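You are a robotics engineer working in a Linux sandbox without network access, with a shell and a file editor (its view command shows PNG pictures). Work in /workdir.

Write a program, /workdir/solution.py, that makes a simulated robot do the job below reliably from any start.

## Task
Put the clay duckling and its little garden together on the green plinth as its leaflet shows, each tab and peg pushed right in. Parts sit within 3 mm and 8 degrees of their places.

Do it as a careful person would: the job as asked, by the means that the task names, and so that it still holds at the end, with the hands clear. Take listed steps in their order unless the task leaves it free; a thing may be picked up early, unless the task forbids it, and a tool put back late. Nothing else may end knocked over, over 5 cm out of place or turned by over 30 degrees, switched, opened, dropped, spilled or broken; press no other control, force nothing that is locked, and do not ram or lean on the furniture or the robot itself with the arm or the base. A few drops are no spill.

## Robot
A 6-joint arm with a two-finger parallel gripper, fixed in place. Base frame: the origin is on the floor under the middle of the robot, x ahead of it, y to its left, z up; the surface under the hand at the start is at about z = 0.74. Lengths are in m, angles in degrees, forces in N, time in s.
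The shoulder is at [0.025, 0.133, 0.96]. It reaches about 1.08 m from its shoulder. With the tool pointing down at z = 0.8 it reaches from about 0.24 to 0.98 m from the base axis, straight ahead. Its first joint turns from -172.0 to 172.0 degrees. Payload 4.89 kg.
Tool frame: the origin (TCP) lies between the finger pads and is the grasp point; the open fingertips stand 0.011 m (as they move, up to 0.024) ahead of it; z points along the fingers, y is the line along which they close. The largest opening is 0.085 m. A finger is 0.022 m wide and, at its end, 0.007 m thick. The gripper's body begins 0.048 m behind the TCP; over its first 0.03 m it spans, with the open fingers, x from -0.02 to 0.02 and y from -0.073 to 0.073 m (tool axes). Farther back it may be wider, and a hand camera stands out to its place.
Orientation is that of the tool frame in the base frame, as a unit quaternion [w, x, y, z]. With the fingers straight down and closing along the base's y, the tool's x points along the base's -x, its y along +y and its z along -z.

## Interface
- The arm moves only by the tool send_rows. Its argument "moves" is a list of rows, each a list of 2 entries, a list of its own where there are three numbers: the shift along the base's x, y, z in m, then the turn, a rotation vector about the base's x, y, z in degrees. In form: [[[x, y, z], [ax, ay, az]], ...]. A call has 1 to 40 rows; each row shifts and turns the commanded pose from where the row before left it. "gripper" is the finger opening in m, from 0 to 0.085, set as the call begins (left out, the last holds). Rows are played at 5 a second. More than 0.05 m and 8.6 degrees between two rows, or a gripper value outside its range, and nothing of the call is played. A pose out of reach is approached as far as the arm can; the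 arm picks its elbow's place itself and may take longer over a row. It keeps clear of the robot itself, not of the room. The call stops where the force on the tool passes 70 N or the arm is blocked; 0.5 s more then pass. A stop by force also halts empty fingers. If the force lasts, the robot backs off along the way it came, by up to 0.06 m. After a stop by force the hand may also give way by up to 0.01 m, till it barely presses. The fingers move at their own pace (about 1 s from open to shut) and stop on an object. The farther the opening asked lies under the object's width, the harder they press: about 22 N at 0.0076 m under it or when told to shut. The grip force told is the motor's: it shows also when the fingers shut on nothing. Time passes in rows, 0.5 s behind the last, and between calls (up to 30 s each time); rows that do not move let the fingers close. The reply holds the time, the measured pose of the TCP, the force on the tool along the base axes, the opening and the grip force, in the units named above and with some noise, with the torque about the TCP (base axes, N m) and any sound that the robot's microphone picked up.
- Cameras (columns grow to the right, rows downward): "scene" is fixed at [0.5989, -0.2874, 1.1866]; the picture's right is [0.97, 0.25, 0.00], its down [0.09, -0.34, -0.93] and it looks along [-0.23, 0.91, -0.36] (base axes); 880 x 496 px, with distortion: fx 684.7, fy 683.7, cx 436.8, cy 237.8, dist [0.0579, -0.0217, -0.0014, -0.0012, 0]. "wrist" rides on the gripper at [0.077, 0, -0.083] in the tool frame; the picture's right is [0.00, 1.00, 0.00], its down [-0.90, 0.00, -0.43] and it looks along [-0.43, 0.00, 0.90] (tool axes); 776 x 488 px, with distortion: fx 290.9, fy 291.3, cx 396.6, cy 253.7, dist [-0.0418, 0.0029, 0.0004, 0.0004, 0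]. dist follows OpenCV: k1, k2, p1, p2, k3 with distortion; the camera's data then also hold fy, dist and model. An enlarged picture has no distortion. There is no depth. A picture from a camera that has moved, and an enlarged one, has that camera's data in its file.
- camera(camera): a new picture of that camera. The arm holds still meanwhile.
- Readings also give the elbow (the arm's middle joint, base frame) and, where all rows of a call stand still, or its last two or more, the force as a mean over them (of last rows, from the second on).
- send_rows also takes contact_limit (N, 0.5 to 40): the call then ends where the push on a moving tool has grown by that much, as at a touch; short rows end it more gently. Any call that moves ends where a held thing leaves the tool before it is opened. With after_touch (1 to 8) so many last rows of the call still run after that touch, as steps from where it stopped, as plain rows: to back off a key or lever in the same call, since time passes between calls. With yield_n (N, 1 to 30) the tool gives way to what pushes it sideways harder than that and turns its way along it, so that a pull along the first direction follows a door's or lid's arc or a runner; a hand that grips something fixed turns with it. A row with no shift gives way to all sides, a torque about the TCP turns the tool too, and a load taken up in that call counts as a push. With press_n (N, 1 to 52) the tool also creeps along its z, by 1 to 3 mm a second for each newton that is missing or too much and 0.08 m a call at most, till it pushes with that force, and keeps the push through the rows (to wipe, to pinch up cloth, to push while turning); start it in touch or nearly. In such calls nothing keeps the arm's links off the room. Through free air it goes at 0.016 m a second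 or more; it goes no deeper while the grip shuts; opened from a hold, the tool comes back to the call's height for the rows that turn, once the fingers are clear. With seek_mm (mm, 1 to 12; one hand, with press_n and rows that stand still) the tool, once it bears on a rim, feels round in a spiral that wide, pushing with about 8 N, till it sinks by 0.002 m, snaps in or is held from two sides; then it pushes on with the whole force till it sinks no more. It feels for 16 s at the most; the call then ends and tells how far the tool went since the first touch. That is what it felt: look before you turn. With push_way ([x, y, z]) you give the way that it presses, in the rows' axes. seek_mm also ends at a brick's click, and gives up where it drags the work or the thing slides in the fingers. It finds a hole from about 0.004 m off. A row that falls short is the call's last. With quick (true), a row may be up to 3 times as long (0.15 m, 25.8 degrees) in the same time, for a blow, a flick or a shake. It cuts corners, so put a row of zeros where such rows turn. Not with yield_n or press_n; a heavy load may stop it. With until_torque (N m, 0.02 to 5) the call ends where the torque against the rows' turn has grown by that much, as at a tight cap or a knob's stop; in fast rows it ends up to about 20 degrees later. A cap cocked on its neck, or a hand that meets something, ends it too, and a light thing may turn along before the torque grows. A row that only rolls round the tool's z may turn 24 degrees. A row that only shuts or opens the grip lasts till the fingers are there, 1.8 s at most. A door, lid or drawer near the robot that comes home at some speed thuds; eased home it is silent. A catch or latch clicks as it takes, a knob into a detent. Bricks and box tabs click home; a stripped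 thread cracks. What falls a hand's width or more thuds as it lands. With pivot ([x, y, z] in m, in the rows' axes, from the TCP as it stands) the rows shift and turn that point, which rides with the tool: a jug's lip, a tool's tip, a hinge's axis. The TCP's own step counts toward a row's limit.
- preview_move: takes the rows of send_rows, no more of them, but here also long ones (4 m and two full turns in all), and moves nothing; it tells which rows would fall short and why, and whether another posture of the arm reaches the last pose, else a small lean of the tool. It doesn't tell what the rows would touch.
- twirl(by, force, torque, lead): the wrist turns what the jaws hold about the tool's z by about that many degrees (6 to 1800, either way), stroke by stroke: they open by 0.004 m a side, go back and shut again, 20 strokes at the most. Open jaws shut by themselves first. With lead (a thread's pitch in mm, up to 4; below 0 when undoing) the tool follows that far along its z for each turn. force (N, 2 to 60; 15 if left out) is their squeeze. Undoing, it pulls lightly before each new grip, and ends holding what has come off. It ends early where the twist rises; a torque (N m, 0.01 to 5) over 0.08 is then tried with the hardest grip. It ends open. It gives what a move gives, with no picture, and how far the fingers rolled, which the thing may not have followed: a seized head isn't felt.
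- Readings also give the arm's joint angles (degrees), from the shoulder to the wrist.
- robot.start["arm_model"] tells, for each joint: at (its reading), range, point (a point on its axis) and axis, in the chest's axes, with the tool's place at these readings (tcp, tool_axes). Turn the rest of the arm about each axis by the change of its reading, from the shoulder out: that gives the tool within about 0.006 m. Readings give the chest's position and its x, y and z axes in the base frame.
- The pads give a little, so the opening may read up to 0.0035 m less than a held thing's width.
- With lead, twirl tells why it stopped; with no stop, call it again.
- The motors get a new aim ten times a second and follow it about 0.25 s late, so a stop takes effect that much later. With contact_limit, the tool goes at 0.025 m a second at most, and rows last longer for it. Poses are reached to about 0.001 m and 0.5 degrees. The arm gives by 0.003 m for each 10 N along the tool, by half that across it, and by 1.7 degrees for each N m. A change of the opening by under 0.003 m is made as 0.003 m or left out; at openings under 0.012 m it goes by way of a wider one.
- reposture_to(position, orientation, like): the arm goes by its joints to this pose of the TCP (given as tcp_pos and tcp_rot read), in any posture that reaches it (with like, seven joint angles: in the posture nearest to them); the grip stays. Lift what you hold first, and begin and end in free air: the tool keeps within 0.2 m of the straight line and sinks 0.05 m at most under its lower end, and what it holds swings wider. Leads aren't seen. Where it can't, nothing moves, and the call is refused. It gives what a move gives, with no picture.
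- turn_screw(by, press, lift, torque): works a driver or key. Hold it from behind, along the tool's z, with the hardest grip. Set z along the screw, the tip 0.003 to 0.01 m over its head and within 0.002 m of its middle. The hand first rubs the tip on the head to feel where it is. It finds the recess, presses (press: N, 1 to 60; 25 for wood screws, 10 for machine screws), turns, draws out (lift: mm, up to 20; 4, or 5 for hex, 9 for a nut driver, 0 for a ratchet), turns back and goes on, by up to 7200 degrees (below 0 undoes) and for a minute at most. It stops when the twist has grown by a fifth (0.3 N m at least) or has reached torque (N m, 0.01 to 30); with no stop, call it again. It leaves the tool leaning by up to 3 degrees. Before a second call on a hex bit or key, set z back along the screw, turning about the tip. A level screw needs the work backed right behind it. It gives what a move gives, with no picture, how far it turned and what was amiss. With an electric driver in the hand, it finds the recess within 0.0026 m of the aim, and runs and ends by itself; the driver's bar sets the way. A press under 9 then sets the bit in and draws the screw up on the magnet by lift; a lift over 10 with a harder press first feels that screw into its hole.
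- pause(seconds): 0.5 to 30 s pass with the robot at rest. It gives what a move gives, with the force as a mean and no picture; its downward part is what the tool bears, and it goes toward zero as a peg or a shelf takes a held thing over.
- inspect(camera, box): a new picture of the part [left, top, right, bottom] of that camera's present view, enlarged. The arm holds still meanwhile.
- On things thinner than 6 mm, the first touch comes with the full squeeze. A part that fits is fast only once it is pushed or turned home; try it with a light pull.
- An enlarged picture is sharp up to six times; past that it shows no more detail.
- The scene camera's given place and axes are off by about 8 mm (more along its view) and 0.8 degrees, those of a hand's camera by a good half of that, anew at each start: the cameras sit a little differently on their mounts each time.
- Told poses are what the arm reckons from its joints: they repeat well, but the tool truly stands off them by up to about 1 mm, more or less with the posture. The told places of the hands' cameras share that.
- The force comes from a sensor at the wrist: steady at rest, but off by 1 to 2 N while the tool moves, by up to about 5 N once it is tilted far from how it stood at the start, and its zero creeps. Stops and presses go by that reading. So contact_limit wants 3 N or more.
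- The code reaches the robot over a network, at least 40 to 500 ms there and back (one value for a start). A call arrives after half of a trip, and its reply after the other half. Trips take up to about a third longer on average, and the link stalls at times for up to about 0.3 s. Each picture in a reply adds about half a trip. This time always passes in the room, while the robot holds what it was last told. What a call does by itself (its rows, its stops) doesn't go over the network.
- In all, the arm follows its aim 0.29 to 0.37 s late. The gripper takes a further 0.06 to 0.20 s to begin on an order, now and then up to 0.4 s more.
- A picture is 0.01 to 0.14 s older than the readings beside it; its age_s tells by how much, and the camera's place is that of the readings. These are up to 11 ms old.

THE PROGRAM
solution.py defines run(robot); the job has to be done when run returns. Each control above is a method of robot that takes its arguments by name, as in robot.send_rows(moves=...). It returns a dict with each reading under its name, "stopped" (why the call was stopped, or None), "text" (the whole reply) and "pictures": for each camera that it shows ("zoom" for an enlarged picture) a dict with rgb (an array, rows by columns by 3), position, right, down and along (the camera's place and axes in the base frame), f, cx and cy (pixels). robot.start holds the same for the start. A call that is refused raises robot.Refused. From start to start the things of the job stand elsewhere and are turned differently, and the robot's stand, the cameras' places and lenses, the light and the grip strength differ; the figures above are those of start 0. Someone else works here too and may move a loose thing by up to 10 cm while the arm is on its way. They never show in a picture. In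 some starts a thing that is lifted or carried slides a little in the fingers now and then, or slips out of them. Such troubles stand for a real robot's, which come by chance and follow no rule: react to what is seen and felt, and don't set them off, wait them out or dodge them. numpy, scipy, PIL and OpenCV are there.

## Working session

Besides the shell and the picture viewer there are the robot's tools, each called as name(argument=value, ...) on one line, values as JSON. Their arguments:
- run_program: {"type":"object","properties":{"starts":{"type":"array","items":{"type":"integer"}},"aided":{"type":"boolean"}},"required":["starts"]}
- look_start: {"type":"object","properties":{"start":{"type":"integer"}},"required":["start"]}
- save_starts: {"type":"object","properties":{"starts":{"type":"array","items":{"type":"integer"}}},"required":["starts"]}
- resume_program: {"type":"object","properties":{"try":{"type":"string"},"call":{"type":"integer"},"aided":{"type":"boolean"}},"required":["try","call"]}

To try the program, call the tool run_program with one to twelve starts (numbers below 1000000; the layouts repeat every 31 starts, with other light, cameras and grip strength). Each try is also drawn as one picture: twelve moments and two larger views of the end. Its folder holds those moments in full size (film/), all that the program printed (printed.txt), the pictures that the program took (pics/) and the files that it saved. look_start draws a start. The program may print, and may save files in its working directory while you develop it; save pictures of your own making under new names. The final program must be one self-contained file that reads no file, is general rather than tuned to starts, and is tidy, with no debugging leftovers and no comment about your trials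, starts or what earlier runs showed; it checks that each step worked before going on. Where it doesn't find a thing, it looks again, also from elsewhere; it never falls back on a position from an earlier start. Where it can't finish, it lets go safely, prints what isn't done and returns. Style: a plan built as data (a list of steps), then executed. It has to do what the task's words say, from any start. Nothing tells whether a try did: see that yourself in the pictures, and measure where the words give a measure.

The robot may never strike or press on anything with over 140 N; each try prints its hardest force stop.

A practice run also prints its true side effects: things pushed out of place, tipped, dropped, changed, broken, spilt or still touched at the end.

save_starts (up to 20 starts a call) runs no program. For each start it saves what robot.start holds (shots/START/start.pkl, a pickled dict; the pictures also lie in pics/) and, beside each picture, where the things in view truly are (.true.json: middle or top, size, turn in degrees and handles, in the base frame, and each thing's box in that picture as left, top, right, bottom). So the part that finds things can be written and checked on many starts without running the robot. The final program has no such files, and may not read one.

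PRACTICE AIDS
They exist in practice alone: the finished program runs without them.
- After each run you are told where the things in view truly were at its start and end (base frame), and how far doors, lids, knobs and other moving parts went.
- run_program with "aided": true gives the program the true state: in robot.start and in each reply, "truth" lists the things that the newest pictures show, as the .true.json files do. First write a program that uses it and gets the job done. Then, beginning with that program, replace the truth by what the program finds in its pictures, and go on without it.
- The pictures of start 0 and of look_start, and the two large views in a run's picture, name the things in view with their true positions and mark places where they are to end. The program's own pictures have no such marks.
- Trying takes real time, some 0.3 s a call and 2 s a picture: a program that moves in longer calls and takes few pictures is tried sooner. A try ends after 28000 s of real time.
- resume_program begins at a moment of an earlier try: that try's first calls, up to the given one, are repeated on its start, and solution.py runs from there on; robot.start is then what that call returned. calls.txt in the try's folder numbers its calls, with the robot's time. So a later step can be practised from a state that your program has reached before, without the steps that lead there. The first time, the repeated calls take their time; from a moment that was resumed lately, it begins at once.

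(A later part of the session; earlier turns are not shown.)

```bash
cd /workdir && ls -la . src dev && wc -l src/*.py && cat src/a_head.py src/b0_paint.py src/b_shape.py
```

```text
.:
total 100
drwxr-xr-x  8 agent agent  4096 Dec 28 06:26 .
drwxr-xr-x 22 root  root   4096 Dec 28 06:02 ..
drwxr-xr-x  2 agent agent  4096 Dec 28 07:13 dev
drwxr-xr-x  2 agent agent  4096 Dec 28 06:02 pics
drwxr-xr-x 19 agent agent  4096 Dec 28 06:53 runs
drwxr-xr-x 18 agent agent  4096 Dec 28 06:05 shots
-rw-r--r--  1 agent agent 65178 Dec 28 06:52 solution.py
drwxr-xr-x  2 agent agent  4096 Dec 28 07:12 src
drwxr-xr-x  3 agent agent  4096 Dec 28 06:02 start0

dev:
total 168
drwxr-xr-x 2 agent agent 4096 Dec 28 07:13 .
drwxr-xr-x 8 agent agent 4096 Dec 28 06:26 ..
-rw-r--r-- 1 agent agent 1424 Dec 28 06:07 base0.py
-rw-r--r-- 1 agent agent  364 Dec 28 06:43 build.py
-rw-r--r-- 1 agent agent 2655 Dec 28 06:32 exp_base.py
-rw-r--r-- 1 agent agent  457 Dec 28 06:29 fit_beak.pkl
-rw-r--r-- 1 agent agent  369 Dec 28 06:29 fit_bobble.pkl
-rw-r--r-- 1 agent agent  425 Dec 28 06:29 fit_body.pkl
-rw-r--r-- 1 agent agent  449 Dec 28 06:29 fit_collar.pkl
-rw-r--r-- 1 agent agent  433 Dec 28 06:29 fit_egg.pkl
-rw-r--r-- 1 agent agent  690 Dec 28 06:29 fit_foot.pkl
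-rw-r--r-- 1 agent agent  433 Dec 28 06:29 fit_hat.pkl
-rw-r--r-- 1 agent agent  409 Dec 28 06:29 fit_head.pkl
-rw-r--r-- 1 agent agent  457 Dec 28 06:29 fit_tail.pkl
-rw-r--r-- 1 agent agent  457 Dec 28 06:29 fit_toadstool.pkl
-rw-r--r-- 1 agent agent  473 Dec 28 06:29 fit_tulip.pkl
-rw-r--r-- 1 agent agent  626 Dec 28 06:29 fit_wing.pkl
-rw-r--r-- 1 agent agent 3465 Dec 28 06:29 fitparts.py
-rw-r--r-- 1 agent agent 1764 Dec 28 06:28 fitplinth.py
-rw-r--r-- 1 agent agent 1216 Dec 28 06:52 harness.py
-rw-r--r-- 1 agent agent 2190 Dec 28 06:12 kin0.py
-rw-r--r-- 1 agent agent  440 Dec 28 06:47 mat0.pkl
-rw-r--r-- 1 agent agent  907 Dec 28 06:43 mock.py
-rw-r--r-- 1 agent agent  278 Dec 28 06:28 mount0.pkl
-rw-r--r-- 1 agent agent 2078 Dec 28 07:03 near.py
-rw-r--r-- 1 agent agent 6037 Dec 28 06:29 params.py
-rw-r--r-- 1 agent agent 4482 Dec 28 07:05 params2.py
-rw-r--r-- 1 agent agent 3535 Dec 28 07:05 refit.py
-rw-r--r-- 1 agent agent 1014 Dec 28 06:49 replay.py
-rw-r--r-- 1 agent agent  440 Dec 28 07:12 scene0.pkl
-rw-r--r-- 1 agent agent  440 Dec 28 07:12 scene10.pkl
-rw-r--r-- 1 agent agent  440 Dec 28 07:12 scene11.pkl
-rw-r--r-- 1 agent agent  440 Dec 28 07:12 scene12.pkl
-rw-r--r-- 1 agent agent  440 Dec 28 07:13 scene13.pkl
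-rw-r--r-- 1 agent agent  440 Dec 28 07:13 scene14.pkl
-rw-r--r-- 1 agent agent  440 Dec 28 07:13 scene15.pkl
-rw-r--r-- 1 agent agent  440 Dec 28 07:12 scene8.pkl
-rw-r--r-- 1 agent agent  440 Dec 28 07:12 scene9.pkl
-rw-r--r-- 1 agent agent 2134 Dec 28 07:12 scenes.py
-rw-r--r-- 1 agent agent 2385 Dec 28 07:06 tools.py

src:
total 100
drwxr-xr-x 2 agent agent  4096 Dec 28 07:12 .
drwxr-xr-x 8 agent agent  4096 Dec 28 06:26 ..
-rw-r--r-- 1 agent agent  2890 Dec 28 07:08 a_head.py
-rw-r--r-- 1 agent agent  1621 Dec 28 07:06 b0_paint.py
-rw-r--r-- 1 agent agent  6888 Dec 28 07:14 b_shape.py
-rw-r--r-- 1 agent agent  9735 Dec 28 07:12 c_kit.py
-rw-r--r-- 1 agent agent  8844 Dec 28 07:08 d_vision.py
-rw-r--r-- 1 agent agent  7652 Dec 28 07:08 e_search.py
-rw-r--r-- 1 agent agent  4293 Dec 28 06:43 f_kin.py
-rw-r--r-- 1 agent agent  4015 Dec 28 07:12 g_room.py
-rw-r--r-- 1 agent agent  4424 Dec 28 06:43 h_arm.py
-rw-r--r-- 1 agent agent 14096 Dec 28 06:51 i_shop.py
-rw-r--r-- 1 agent agent  4341 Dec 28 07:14 j_grasp.py
  102 src/a_head.py
   34 src/b0_paint.py
  132 src/b_shape.py
  191 src/c_kit.py
  166 src/d_vision.py
  149 src/e_search.py
   78 src/f_kin.py
   78 src/g_room.py
   91 src/h_arm.py
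  240 src/i_shop.py
   83 src/j_grasp.py
 1344 total
"""Builds the clay duckling and its garden on the green plinth, in the order of the leaflet.

Every part is known by its shape.  Shapes are fitted to the edges in the pictures, on the table
and again in the hand; grips and arm paths are chosen against a model of all that stands around;
each part is then felt into its hole, pushed home and checked by sight.

Poses are 4 x 4 matrices in the base frame (m).  The kit's measures are written in mm.
"""
import copy
import itertools
from collections import namedtuple
from functools import cache, cached_property

import cv2
import numpy as np
from scipy.spatial import ConvexHull
from scipy.spatial.distance import cdist
from scipy.spatial.transform import Rotation

MM = 1e-3
X, Y, Z = np.eye(3)


# ---------------------------------------------------------------- geometry

def unit(v):
    v = np.asarray(v, float)
    return v / np.maximum(np.linalg.norm(v, axis=-1, keepdims=True), 1e-12)


def pose(rotation=None, at=(0, 0, 0)):
    T = np.eye(4)
    if rotation is not None:
        T[:3, :3] = rotation
    T[:3, 3] = at
    return T


def shift(v):
    return pose(None, v)


def turn(axis, degrees, about=(0, 0, 0)):
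    R = Rotation.from_rotvec(unit(axis) * np.radians(degrees)).as_matrix()
    return pose(R, np.asarray(about) - R @ about)


def inv(T):
    return np.linalg.inv(T)


def frames(y, z, at):
    """A stack of poses with these z axes and origins, and y axes as near to the given ones as can be."""
    x = unit(np.cross(y, z))
    T = np.tile(np.eye(4), (*x.shape[:-1], 1, 1))
    T[..., :3, 0], T[..., :3, 1], T[..., :3, 2], T[..., :3, 3] = x, np.cross(unit(z), x), unit(z), at
    return T


def apply(T, points):
    """The points as moved by a pose, or by each of a stack of poses."""
    return points @ T[..., :3, :3].swapaxes(-1, -2) + (T[:3, 3] if T.ndim == 2 else T[:, None, :3, 3])


def rotvec(R):
    return Rotation.from_matrix(R[:3, :3]).as_rotvec()


def nudge(x):
    """The pose for six small numbers: a shift and a rotation vector."""
    return pose(Rotation.from_rotvec(x[3:]).as_matrix(), x[:3])


def angle(a, b):
    return np.degrees(np.arccos(np.clip(unit(a) @ unit(b), -1, 1)))


def turn_between(A, B):
    return np.degrees(np.linalg.norm(rotvec(A[:3, :3].T @ B[:3, :3])))


def heading(degrees):
    a = np.radians(degrees)
    return np.stack([np.cos(a), np.sin(a), 0 * a], -1)


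def bearing(v):
    return np.degrees(np.arctan2(v[1], v[0]))


def align(a, b):
    """The least rotation that takes direction a to direction b."""
    axis = np.cross(unit(a), unit(b))
    if np.linalg.norm(axis) < 1e-9:
        axis = np.cross(a, X if abs(unit(a)[0]) < 0.9 else Y)
    return turn(axis, angle(a, b))


def ball_points(n):
    k = np.arange(n) + 0.5
    z, a = 1 - 2 * k / n, np.pi * (1 + 5 ** 0.5) * k
    return np.c_[np.sqrt(1 - z * z) * np.cos(a), np.sqrt(1 - z * z) * np.sin(a), z]


# ---------------------------------------------------------------- colours

# (red - green, blue - green) as shares of the sum of the three, and how far they stray
PAINTS = {
    'white': ((0.041, -0.043), 0.028), 'wood': ((0.106, -0.117), 0.040), 'green': ((-0.080, -0.210), 0.045),
    'orange': ((0.345, -0.222), 0.065), 'red': ((0.500, -0.022), 0.085), 'yellow': ((0.156, -0.370), 0.070),
    'blue': ((-0.126, 0.142), 0.055), 'pink': ((0.228, 0.030), 0.055), 'mint': ((-0.078, -0.047), 0.035),
    'purple': ((0.148, 0.190), 0.075), 'leaf': ((-0.210, -0.295), 0.090), 'belly': ((0.090, -0.240), 0.050),
    'cream': ((0.062, -0.080), 0.035), 'mat': ((-0.205, -0.015), 0.055), 'block': ((0.148, -0.125), 0.040),
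    'dark': ((0, 0), 10.0),
}
PAINT_NAMES = list(PAINTS)
PAINT_HUE = np.array([hue for hue, _ in PAINTS.values()])
PAINT_SPREAD = np.array([spread for _, spread in PAINTS.values()])
OUTLINE, CREASE, MARK = 0, 1, 2


def hue_of(rgb):
    total = rgb.sum(-1, keepdims=True) + 6
    return (rgb[..., [0, 2]] - rgb[..., 1:2]) / total


def likeness(hue, paint):
    """How much the hues look like the paints (given by number), from 0 to 1."""
    off = ((hue - PAINT_HUE[paint]) ** 2).sum(-1) / PAINT_SPREAD[paint] ** 2
    return 1 / (1 + off * off / 4)


def painted(hue, paint):
    """Where the hues look like that paint, and more so than like any ground that they may lie on."""
    off = {p: np.linalg.norm(hue - np.float32(PAINTS[p][0]), axis=-1) for p in {paint, 'wood', 'block', 'mat', 'green'}}
    return (off[paint] < 1.5 * PAINTS[paint][1]) & (off[paint] <= np.min(list(off.values()), axis=0))


# ---------------------------------------------------------------- shapes

def lathe(profile, n=24):
    """Corners of a turned piece from its (radius, height) pairs."""
    a = np.arange(n) * 2 * np.pi / n
    return np.vstack([np.c_[r * np.cos(a), r * np.sin(a), np.full(n, z)] for r, z in profile])


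def blob(centre, radii, n=160):
    return ball_points(n) * radii + centre


def prism(*levels):
    """Corners of a piece with a rectangular section from its (width, thickness, height) levels."""
    return np.array([[sx * w / 2, sy * t / 2, z] for w, t, z in levels
                     for sx, sy in ((1, 1), (-1, 1), (-1, -1), (1, -1))], float)


def circle(x, y, z, radius, n=16):
    return lathe([(radius, z)], n) + [x, y, 0]


def slot(width, thickness, n=4):
    corners = prism((width, thickness, 0))
    return np.vstack([np.linspace(a, b, n, endpoint=False) for a, b in zip(corners, np.roll(corners, -1, 0))])


def on_ball(outline, frame, centre, radius):
    """An outline, carried along the frame's z onto a ball: its points and their normals."""
    p, d = apply(frame, outline) - centre, frame[:3, 2]
    along = p @ d
    p = p + np.outer(np.sqrt(radius ** 2 - (p * p).sum(1) + along ** 2) - along, d)
    return p + centre, unit(p)


class Shape:
    """Convex pieces (paint, corners) and marks on them (paint, outline, normals), given in mm."""

    def __init__(self, pieces, marks=()):
        self.corners, self.planes, self.balls, self.paints, self.skin, rows = [], [], [], [], [], []
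        count = 0
        for paint, corners in pieces:
            corners = np.asarray(corners, float) * MM
            hull = ConvexHull(corners)
            normals = hull.equations[:, :3]
            faceted = len(corners) <= 12
            for k in range(3):
                a, b = hull.simplices[:, (k + 1) % 3], hull.simplices[:, (k + 2) % 3]
                other = hull.neighbors[:, k]
                keep = (other > np.arange(len(other))) & ((normals * normals[other]).sum(1) < 0.99999)
                n1, n2 = normals[keep], normals[other[keep]]
                rows.append(np.c_[a[keep] + count, b[keep] + count, n1, n2, unit(n1 + n2),
                                  np.tile([PAINT_NAMES.index(paint), CREASE if faceted else OUTLINE], (keep.sum(), 1))])
            middle = (corners.min(0) + corners.max(0)) / 2
            self.corners.append(corners)
            self.planes.append(np.unique(hull.equations.round(7), axis=0))
            self.balls.append(np.r_[middle, np.linalg.norm(corners - middle, axis=1).max()])
            self.paints.append(paint)
            self.skin.append((corners[hull.simplices], normals))
            count += len(corners)
        self.points = np.vstack(self.corners)
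        self.marks = [(paint, np.asarray(line) * MM, np.broadcast_to(normals, np.shape(line)))
                      for paint, line, normals in marks]
        for paint, line, normals in self.marks:
            a = np.arange(len(line))
            b = np.roll(a, -1)
            out = np.cross(line[b] - line[a], normals)
            out *= np.sign((out * (line - line.mean(0))).sum())
            rows.append(np.c_[a + count, b + count, normals, normals, unit(out),
                              np.tile([PAINT_NAMES.index(paint), MARK], (len(a), 1))])
            count += len(line)
        self.vertices = np.vstack([self.points] + [line for _, line, _ in self.marks])
        edges = np.vstack(rows)
        self.ends, self.paint, self.kind = edges[:, :2].astype(int), edges[:, 11].astype(int), edges[:, 12]
        self.left, self.right, self.out = edges[:, 2:5], edges[:, 5:8], edges[:, 8:11]
        self.low, self.high = self.points.min(0), self.points.max(0)
        self.middle = (self.low + self.high) / 2
        self.radius = np.linalg.norm(self.points - self.middle, axis=1).max()

    def depth(self, points):
        """About how far the points lie outside the shape (negative inside)."""
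        return np.min([(points @ p[:, :3].T + p[:, 3]).max(1) for p in self.planes], axis=0)

    def speckle(self, count):
        """Points spread over the surface, with their normals, paints and shares of the area."""
        triangles, normals = (np.concatenate([s[k] for s in self.skin]) for k in range(2))
        paints = np.concatenate([np.full(len(s[1]), PAINT_NAMES.index(p)) for s, p in zip(self.skin, self.paints)])
        areas = np.linalg.norm(np.cross(*(triangles[:, k] - triangles[:, 0] for k in (1, 2))), axis=1) / 2
        rng = np.random.default_rng(0)
        k = rng.choice(len(areas), 12 * count, p=areas / areas.sum())
        points = (triangles[k] * rng.dirichlet([1, 1, 1], len(k))[:, :, None]).sum(1)
        outside = self.depth(points) > -0.05 * MM
        points, k = points[outside], k[outside]
        chosen, gap = [0], np.full(len(points), np.inf)
        while len(chosen) < count:
            gap = np.minimum(gap, np.linalg.norm(points - points[chosen[-1]], axis=1))
            chosen.append(gap.argmax())
        k = k[chosen]
        return points[chosen], normals[k], paints[k], np.full(count, areas.sum() * outside.mean() / count)

    def beads(self, skin):
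        """Balls (centre, radius) that together enclose the points on its surface, and little more."""
        inside = np.stack(np.meshgrid(*[np.linspace(a, b, 21) for a, b in zip(self.low, self.high)]), -1).reshape(-1, 3)
        inside = np.vstack([inside] + [np.linspace(c[0], c.mean(0), 2) for c in self.corners] + [skin])
        reach = 0.9 * MM - 1.03 * self.depth(inside)
        apart = np.linalg.norm(inside[reach > 0, None] - skin, axis=2)
        covers, left, beads = apart < reach[reach > 0, None], np.ones(len(skin), bool), []
        while left.mean() > 0.005:
            k = (covers & left).sum(1).argmax()
            beads.append([*inside[reach > 0][k], apart[k, covers[k]].max()])
            left &= ~covers[k]
        return np.array(beads)

    def hides(self, eye, points):
        """Which of the points lie in or behind the shape, seen from the eye (all in its frame)."""
        rays = points - eye
        length = np.linalg.norm(rays, axis=1)
        rays = rays / length[:, None]
        hidden = np.zeros(len(points), bool)
        for planes, ball in zip(self.planes, self.balls):
            along = rays @ (ball[:3] - eye)
            miss = ((ball[:3] - eye) ** 2).sum() - along ** 2
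            near = np.flatnonzero((miss < ball[3] ** 2) & (along - ball[3] < length) & ~hidden)
            if len(near):
                slope = rays[near] @ planes[:, :3].T
                t = -(planes[:, :3] @ eye + planes[:, 3] + 0.03 * MM) / np.where(abs(slope) < 1e-9, 1e-9, slope)
                enter = np.where(slope < -1e-9, t, 0).max(1)
                leave = np.where(slope < -1e-9, np.inf, t).min(1)
                hidden[near] = (enter < leave) & (enter < length[near] - 0.6 * MM)
        return hidden
```

```bash
cd /workdir && cat src/c_kit.py src/d_vision.py
```

```text
# ---------------------------------------------------------------- the kit

def tab(length):
    return 'wood', prism((5.4, 1.7, 0), (9.1, 4.1, 3), (9.1, 4.1, length))


def peg(length):
    return 'wood', lathe([(1.3, 0), (2.55, 3), (2.55, length)], 12)


def rounded(width, depth, radius, z):
    quarter = np.radians(np.linspace(0, 90, 7))
    return np.vstack([np.c_[sx * (width / 2 - radius) + radius * np.cos(quarter + k * np.pi / 2),
                            sy * (depth / 2 - radius) + radius * np.sin(quarter + k * np.pi / 2), np.full(7, z)]
                      for k, (sx, sy) in enumerate(((1, 1), (-1, 1), (-1, -1), (1, -1)))])


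def facing(azimuth, elevation, origin):
    """A frame whose z looks that way and whose x is level."""
    return shift(origin) @ turn(Z, azimuth + 90) @ turn(X, 90 - elevation)


def post_hole(top):
    return [('dark', slot(10.6, 6.6) + [0, 0, top], Z), ('dark', slot(10.6, 6.6), -Z)]


class Part:
    """A part of the kit.  Its z points out of its hole, its x along the width of its tab.

    It is gripped by the pieces of its main paint, unless other points are given.  It fits its place in so many
    turns about z; rests are the ways up in which it lies still.
    """

    def __init__(self, name, paint, pieces, marks=(), grip=None, turns=1, rests=()):
        self.name, self.paint, self.shape = name, paint, Shape(pieces, marks)
        self.grip = MM * (np.vstack([points for own, points in pieces if own == paint]) if grip is None else grip)
        self.rests = unit(np.reshape(rests, (-1, 3)))
        self.turns = np.array([turn(Z, 360 * k / turns) for k in range(turns)])
        self.round = turns > 2

    @cached_property
    def beads(self):
        return self.shape.beads(self.shape.speckle(300)[0])

    @cached_property
    def spots(self):
        """Points on its surface and on its marks, with their normals, paints and areas."""
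        spots = self.shape.speckle(300)
        for paint, line, normals in self.shape.marks:
            points = (line[::len(line) // 4] + line.mean(0)) / 2
            more = points, np.tile(unit(normals.mean(0)), (4, 1)), [PAINT_NAMES.index(paint)] * 4, [50 * MM ** 2] * 4
            spots = [np.concatenate(pair) for pair in zip(spots, more)]
        return spots

    def at_rest(self, T):
        return any(angle(S[:3, :3] @ up, T[2, :3]) < 12 for up in self.rests for S in self.turns)

    def turn_between(self, A, B):
        return angle(A[:3, 2], B[:3, 2]) if self.round else min(turn_between(A, B @ S) for S in self.turns)


class Thing:
    """A part somewhere in the room, with how well it matched the pictures and whether it was seen from near."""

    def __init__(self, part, T):
        self.part, self.pose, self.near = part, T, False
        self.score, self.evidence, self.doubt = 0, 0, None

    @property
    def middle(self):
        return apply(self.pose, self.part.shape.middle)

    def hides(self, eye, points):
        rays = points - eye
        share = np.clip(rays @ (self.middle - eye) / (rays * rays).sum(1), 0, 1)
        hidden = np.linalg.norm(eye + share[:, None] * rays - self.middle, axis=1) < self.part.shape.radius
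        if hidden.any():
            back = inv(self.pose)
            hidden[hidden] = self.part.shape.hides(apply(back, eye), apply(back, points[hidden]))
        return hidden


FOOT_HOLES = [shift([side * 17, -26, 22]) @ turn(Z, side * 16) for side in (-1, 1)]
PEG_HOLES = {'toadstool': (-56, -30, 22), 'egg': (56, -30, 22), 'tulip': (58, 42, 22)}
BODY_HOLES = [facing(90, 38.8, (0, 0, 19.7)), facing(0, 34.2, (0, 0, 19.6)), facing(180, 34.2, (0, 0, 19.6))]
BEAK_HOLE = facing(-90, 0, (0, 0, 17.4))
POST_TOP = 123

PLINTH = Part('plinth', 'green', [
    ('green', np.vstack([rounded(154, 116, 16, z) for z in (0, 22)])),
    ('wood', prism((10, 6, 22), (10, 6, POST_TOP - 4), (6, 2.5, POST_TOP)) + [0, 10, 0])],
    [('dark', circle(*at, 2.9), Z) for at in PEG_HOLES.values()]
    + [('dark', apply(hole, slot(9.7, 4.7)), Z) for hole in FOOT_HOLES] + [('green', rounded(154, 116, 16, 22), Z)])
FOOT = Part('foot', 'orange', [
    tab(15), ('orange', np.vstack([blob([0, 4, 16.9], [6.8, 6.9, 6.4], 100), blob([0, -3.5, 17.3], [8, 6.9, 6.8], 100)])),
    ('orange', blob([0, -6.9, 16.7], [11.4, 7.7, 6], 100)), ('orange', blob([0, -10.6, 17.2], [5.8, 4.6, 4.6], 80)),
    *[('orange', blob([x, -7.7, 16.6], [5.3, 5.5, 5.2], 80)) for x in (-6.4, 6.4)]],
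    rests=[(0, 0.7, 0.71), (-0.24, 0.72, 0.65)])
TULIP = Part('tulip', 'purple', [
    peg(13), ('leaf', lathe([(6.1, 11.8), (6.5, 13.7), (3.2, 17.6)])), ('leaf', lathe([(2.9, 13), (2.9, 41)], 12)),
    ('purple', lathe([(3.1, 38.7), (8.1, 42.4), (9.3, 47.7), (9.2, 54.2), (6.7, 59.2)]))],
    turns=24, rests=[(0, 1, 0.07)])
EGG = Part('egg', 'mint', [
    peg(13), ('mint', lathe([(5.4, 11.9), (9.6, 16), (11, 23.6), (9.2, 32.1), (5, 38.2), (2.1, 40)]))],
    turns=24, rests=[(0, 0.97, -0.24), Z])
TOADSTOOL = Part('toadstool', 'red', [
    peg(13), ('cream', lathe([(6.2, 11.8), (7.1, 15), (5.9, 32)])),
    ('red', lathe([(12.3, 31.2), (13.6, 34.5), (10.6, 41.2), (7, 43.8), (2, 45)]))],
    turns=24, rests=[(0, 0.92, 0.39), Z])
BODY = Part('body', 'white', [
    ('white', lathe([(16.5, 0), (20.5, 3.7), (23.1, 7.4), (25.5, 12.4), (26.7, 18.4), (26.7, 23.9), (26, 29.4),
                     (24.1, 35), (21.4, 39.6), (18.3, 42.8), (15.7, 44.9), (13.6, 46)], 40))],
    post_hole(46) + [('dark', *on_ball(slot(9.6, 4.5), hole, (0, 0, 23), 26.8)) for hole in BODY_HOLES]
    + [('belly', *on_ball(circle(0, 0, 0, 9.7), facing(-90, -6, (0, 0, 23)), (0, 0, 23), 26.9))],
    rests=[Z])
TAIL = Part('tail', 'white', [
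    tab(18), ('white', lathe([(2.6, 14.9), (5.8, 17.3), (7.2, 20.4), (7.5, 24.5), (6.5, 28.5), (3.3, 36.5), (1.3, 38.9)]))],
    turns=2, rests=[(0, 0.97, 0.25)])
WING = Part('wing', 'white', [
    tab(18), ('white', blob([0, 0, 28.1], [11.5, 6.5, 13.6])), ('white', blob([0, 0, 40.1], [3.6, 3.7, 6], 60)),
    *[('white', blob([x, 0, 37], [3.1, 3.6, 6], 60)) for x in (-7.9, 7.9)]],
    turns=2, rests=[(0.3, 0.95, 0.12), (0.1, 0.97, -0.2)])
COLLAR = Part('collar', 'blue', [
    ('blue', lathe([(18.3, 0), (19, 1), (19, 6.3), (16.6, 8.6)], 32)), ('blue', blob([0, -21.1, 3.5], [3.5, 3, 3.6], 60)),
    *[('blue', blob([x, -20, 3.5], [7.7, 3.9, 5], 60)) for x in (-6.3, 6.3)]],
    post_hole(8.6), rests=[Z])
HEAD = Part('head', 'white', [
    ('white', lathe([(13.2, 0), (16.5, 2.9), (18.8, 5.8), (20.8, 9.7), (21.6, 14.4), (21.7, 18.7), (21.2, 23.1),
                     (19.4, 27.4), (16.8, 31), (14.1, 33.5), (10.5, 36)], 40) * [1, 0.955, 1])],
    post_hole(36) + [('dark', *on_ball(slot(9.6, 4.8), BEAK_HOLE, (0, 0, 18), 21))]
    + [('dark', *on_ball(circle(0, 0, 0, 2.2, 8), facing(a, 23.7, (0, 0, 18)), (0, 0, 18), 21.1)) for a in (-119.5, -60.5)],
    rests=[Z])
BEAK = Part('beak', 'yellow', [
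    tab(15), ('yellow', lathe([(4.3, 14), (8, 15.5), (9.5, 18.7), (9, 23.8), (7.6, 27.5), (5.2, 29.5), (1.8, 30.9)])
              * [1, 0.63, 1])],
    turns=2, rests=[(0.06, 0.97, 0.22)])
HAT = Part('hat', 'red', [
    ('red', lathe([(21, 0), (22, 1.9), (21.2, 3.9)], 32)), ('yellow', lathe([(15, 3), (15, 8.3)], 32)),
    ('red', lathe([(14.5, 3), (14, 19.1), (13.3, 20.4), (9, 23)], 32))],
    [('dark', circle(0, 0, 23, 2.8), Z)], grip=lathe([(14.3, 13)]), turns=24, rests=[Z])
BOBBLE = Part('bobble', 'pink', [peg(9), ('pink', blob([0, 0, 15.5], [8.6, 8.6, 8.5], 240))],
              turns=24, rests=[(0, 0.89, 0.46), Z])
LOOSE_PARTS = [FOOT, TULIP, EGG, TOADSTOOL, BODY, TAIL, WING, COLLAR, HEAD, BEAK, HAT, BOBBLE]


def board(name, paint, width, depth, height):
    top = slot(width, depth, 1) + [0, 0, height]
    return Part(name, paint, [(paint, prism((width, depth, 0), (width, depth, height)))], [(paint, top, Z)], turns=2)


TABLE = 0.74
MAT = Part('mat', 'mat', [('mat', prism((640, 300, -0.2), (640, 300, 0)))])
BLOCKS = [board('slotted block', 'block', 180, 116, 20), board('drilled block', 'block', 204, 56, 20)]
LEAFLET = Part('leaflet', 'white', [('white', prism((420, 1, 0), (420, 1, 300)))])
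LEAN = turn(X, -30) @ shift([0, 0, 5 * MM])
# low and high corners in the mat's frame (m): two walls, then the other kit with its leaflet
FURNITURE = np.array([[[-1, -2, -1], [-0.333, 2, 2]], [[-2, 0.36, -1], [2, 1, 2]],
                      [[0.36, -0.145, -1], [1, 0.15, 0.025]], [[0.39, -0.135, -1], [1, 0.15, 0.09]],
                      [[0.57, -0.1, -1], [1, 0.4, 0.3]], [[0.43, 0.16, -1], [1, 0.4, 0.3]]])
WORK_AREA = np.array([[-0.334, -0.42, -1], [0.385, 0.35, 1]])

# A step puts a part on a seat in its host's frame; depth is the way from the first touch to the seat (m).
Step = namedtuple('Step', 'name part host seat depth')


def step(name, part, host, hole, sunk, depth=12):
    """The step for a seat that lies sunk below a hole's mouth (all in mm)."""
    seat = hole @ shift(-sunk * Z)
    return Step(name, part, host, pose(seat[:3, :3], seat[:3, 3] * MM), depth * MM)


def on_post(part, height):
    return step(part.name, part, PLINTH, shift([0, 10, height]), 0, POST_TOP - height)


PLAN = [
    step('left foot', FOOT, PLINTH, FOOT_HOLES[0], 12),
    step('right foot', FOOT, PLINTH, FOOT_HOLES[1], 12),
    *[step(part.name, part, PLINTH, shift(PEG_HOLES[part.name]), 12) for part in (TOADSTOOL, TULIP, EGG)],
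    on_post(BODY, 22),
    step('tail', TAIL, BODY, BODY_HOLES[0] @ shift(28.8 * Z), 12),
    step('right wing', WING, BODY, BODY_HOLES[1] @ shift(28.6 * Z), 12),
    step('left wing', WING, BODY, BODY_HOLES[2] @ shift(28.6 * Z), 12),
    on_post(COLLAR, 68),
    on_post(HEAD, 76.6),
    step('beak', BEAK, HEAD, BEAK_HOLE @ shift(20.6 * Z), 12),
    on_post(HAT, 112.6),
    step('bobble', BOBBLE, HAT, shift(23 * Z), 7, 7),
]


# ---------------------------------------------------------------- fitting shapes to pictures

class View:
    """A picture without distortion, with the camera's pose and the things that may block the sight."""

    def __init__(self, picture, mount=np.eye(4), gain=1.0, slack=0.3 * MM):
        axes = np.array([picture['right'], picture['down'], picture['along']]).T
        self.told = pose(Rotation.from_matrix(axes).as_matrix(), picture['position'])
        self.mount, self.pose, self.slack = mount, self.told @ mount, slack
        self.f, self.centre = picture['f'], np.array([picture['cx'], picture['cy']])
        self.rgb = cv2.GaussianBlur(picture['rgb'].astype(np.float32), (0, 0), 0.8) * np.float32(gain)
        self.size = np.array(self.rgb.shape[1::-1])
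        self.hand, self.screens, self.ground = None, [], None

    @cached_property
    def hue(self):
        return hue_of(self.rgb)

    @property
    def eye(self):
        return self.pose[:3, 3]

    def project(self, points):
        p = apply(inv(self.pose), points)
        return p[..., :2] / np.maximum(p[..., 2:], 1e-3) * self.f + self.centre

    def rays(self, pixels):
        flat = (np.asarray(pixels, float) - self.centre) / self.f
        return unit(np.concatenate([flat, np.ones_like(flat[..., :1])], -1)) @ self.pose[:3, :3].T

    def on_level(self, pixels, z):
        rays = self.rays(pixels)
        return self.eye + rays * (z - self.eye[2]) / np.minimum(rays[..., 2:], -1e-3)

    def shows(self, pixels, border=2):
        return ((pixels >= border) & (pixels <= self.size - 1 - border)).all(-1)

    def colours(self, pixels):
        p = pixels.astype(np.float32)
        return cv2.remap(self.rgb, p[..., 0], p[..., 1], cv2.INTER_LINEAR, borderMode=cv2.BORDER_REPLICATE)

    def screened(self, points, but=None):
        hidden = np.zeros(len(points), bool)
        for thing in self.screens:
            if thing is not but:
                hidden |= thing.hides(self.eye, points)
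        return hidden


Contour = namedtuple('Contour', 'edge share points pixels normals paint kind spacing')


def contour(thing, view, count):
    """Evenly spread points on the edges of the thing that the view should show."""
    shape, T = thing.part.shape, thing.pose
    eye = apply(inv(T), view.eye)
    sight = eye - shape.vertices[shape.ends[:, 0]]
    left, right = (sight * shape.left).sum(1), (sight * shape.right).sum(1)
    outline = (left > 0) != (right > 0)
    facing = np.minimum(left, right) > 0.25 * np.linalg.norm(sight, axis=1)
    edge = np.flatnonzero(outline | (facing & (shape.kind != OUTLINE)))
    kind = np.where(outline, OUTLINE, shape.kind)[edge]
    a, b = shape.vertices[shape.ends[edge].T]
    step = view.project(apply(T, b)) - view.project(apply(T, a))
    length = np.minimum(np.linalg.norm(step, axis=1), 900) * np.choose(kind.astype(int), [1, 0.5, 2.5]) + 1e-9
    reach = np.cumsum(length)
    at = (np.arange(count) + 0.5) / count * reach[-1]
    k = np.searchsorted(reach, at)
    share = 1 - (reach[k] - at) / length[k]
    points = a[k] + share[:, None] * (b - a)[k]
    world = apply(T, points)
    pixels = view.project(world)
    normals = unit(step[k][:, ::-1] * [1, -1])
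    outward = view.project(apply(T, points + 0.1 * MM * shape.out[edge[k]])) - pixels
    normals *= np.where((normals * outward).sum(1) < 0, -1, 1)[:, None]
    keep = view.shows(pixels, 4) & ((world - view.eye) @ view.pose[:3, 2] > 0.02)
    keep[keep] = ~(shape.hides(eye, points[keep]) | view.screened(world[keep], thing))
    fields = edge[k], share, points, pixels, normals, shape.paint[edge[k]], kind[k]
    return Contour(*(field[keep] for field in fields), reach[-1] / count)


def seek_edges(view, line, reach):
    """How far along its normal each contour point finds its edge (px), how sure that is, and how much it was due."""
    if not len(line.pixels):
        return np.zeros((3, 0))
    reach = int(np.ceil(max(reach, 2)))
    steps = np.arange(-reach - 4, reach + 5)
    rgb = view.colours(line.pixels[:, None] + steps[None, :, None] * line.normals[:, None])
    hue, light = hue_of(rgb), np.log(rgb.sum(-1) + 30)
    like = likeness(hue, line.paint[:, None])
    inner, outer = like[:, :-6], like[:, 6:]
    rise = (light[:, 4:-2] - light[:, 2:-4])
    change = np.hypot(0.3 * rise, np.linalg.norm(hue[:, 4:-2] - hue[:, 2:-4], axis=-1))
    hole = (line.paint == PAINT_NAMES.index('dark'))[:, None]
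    crease = (line.kind == CREASE)[:, None]
    fitting = np.where(hole, rise > 0, np.where(crease, 0.5 * inner * outer, inner * (1 - 0.6 * outer)))
    slope = np.linalg.norm(rgb[:, 4:-2] - rgb[:, 2:-4], axis=-1)
    peak = (slope[:, 1:-1] >= slope[:, :-2]) & (slope[:, 1:-1] >= slope[:, 2:])
    sure = (fitting * change ** 2 / (change ** 2 + 0.035 ** 2))[:, 1:-1] * peak
    best = (sure * np.exp(-0.7 * (steps[4:-4] / reach) ** 2)).argmax(1)
    rows = np.arange(len(best))
    before, at, after = (slope[rows, best + k] for k in range(3))
    fine = np.clip(0.5 * (after - before) / np.maximum(2 * at - before - after, 1e-6), -0.5, 0.5)
    faint = (line.paint == PAINT_NAMES.index('wood')) * like[:, -3:].mean(1)
    return steps[4:-4][best] + fine, sure[rows, best], np.where(crease[:, 0], 0.3, 1 - 0.75 * faint)


def pixel_size(view, point):
    return np.linalg.norm(view.eye - point) / view.f


def edge_equations(thing, view, reach, count):
    """The thing's contour in the view: its points, the ways across it, the gaps to the edges (m), how sure they are."""
    line = contour(thing, view, count)
    world = apply(thing.pose, line.points)
    local = apply(inv(view.pose), world)
    pixel = local[:, 2] / view.f
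    offset, sure, due = seek_edges(view, line, reach / np.median(pixel) if len(pixel) else 0)
    across = np.c_[line.normals, -(line.normals * local[:, :2]).sum(1) / local[:, 2]] @ view.pose[:3, :3].T
    return world, across, offset * pixel, sure, pixel, due * line.spacing * pixel


FREE, RESTING, UPRIGHT, STILL = (20, 40, 40), (20, 2, 40), (40, 0.1, 20), (0.05, 0.02, 0.02)


def fit(things, leeways, views, reaches, mount=None):
    """Moves the things onto the edges in the views, which are sought within the reaches (mm) in turn.

    A leeway (mm, degrees of tilt, degrees about the vertical) says how far a pose may be off.  Each view may shift by its
    slack; given a leeway for the mount, their common error is corrected too.  A thing's score is the share of
    its edges found, its evidence grows with their length, and doubt is the covariance of its pose.
    """
    views = [copy.copy(view) for view in views] if mount is None else views
    spreads = [[mm * MM] * 3 + list(np.radians([tilt, tilt, spin])) for mm, tilt, spin in [*leeways, mount or STILL]]
    trust = np.r_[np.ravel(spreads), np.repeat([view.slack for view in views], 3)] ** -2.0
    common, total = 6 * len(things), np.zeros(len(trust))
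    for reach in np.array(reaches) * MM:
        found = []
        for (i, thing), (j, view) in itertools.product(enumerate(things), enumerate(views)):
            count = int(110 + 4000 * thing.part.shape.radius)
            world, across, gaps, sure, pixel, due = edge_equations(thing, view, reach, count)
            rows, axes = np.zeros((len(gaps), len(trust))), view.pose[:3, :3]
            rows[:, 6 * i:6 * i + 6] = np.c_[across, np.cross(world - thing.middle, across)]
            rows[:, common:common + 6] = -np.c_[across @ axes, np.cross(world - view.eye, across) @ axes]
            rows[:, common + 6 + 3 * j:][:, :3] = -across
            found.append((rows, gaps, sure, pixel, due, np.full(len(gaps), i), np.full(len(gaps), 25 / count)))
        rows, gaps, sure, pixel, due, owner, share = map(np.concatenate, zip(*found))
        x = np.zeros(len(trust))
        for part in (0.8, 0.5, 0.35):
            spread = np.hypot(part * reach, 0.3 * pixel)
            weight = share * sure / (1 + ((gaps - rows @ x) / spread) ** 2) ** 2 / spread ** 2
            normal = (rows.T * weight) @ rows + np.diag(trust)
            x = np.linalg.solve(normal, (rows.T * weight) @ gaps - trust * total)
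        total += x
        for thing, step in zip(things, x[:common].reshape(-1, 6)):
            thing.pose = shift(thing.middle) @ nudge(step) @ shift(-thing.middle) @ thing.pose
        for view, step in zip(views, x[common + 6:].reshape(-1, 3)):
            view.mount = view.mount @ nudge(x[common:common + 6])
            view.pose = shift(step) @ view.pose @ nudge(x[common:common + 6])
    hits = due * np.minimum(sure / 0.3, 1) / (1 + ((gaps - rows @ x) / spread) ** 2)
    for i, thing in enumerate(things):
        found, sought = hits[owner == i].sum(), due[owner == i].sum()
        thing.score, thing.evidence = found / (sought + 6 * MM), found - 0.3 * sought
        thing.doubt = np.linalg.inv(normal)[6 * i:6 * i + 6, 6 * i:6 * i + 6]
```

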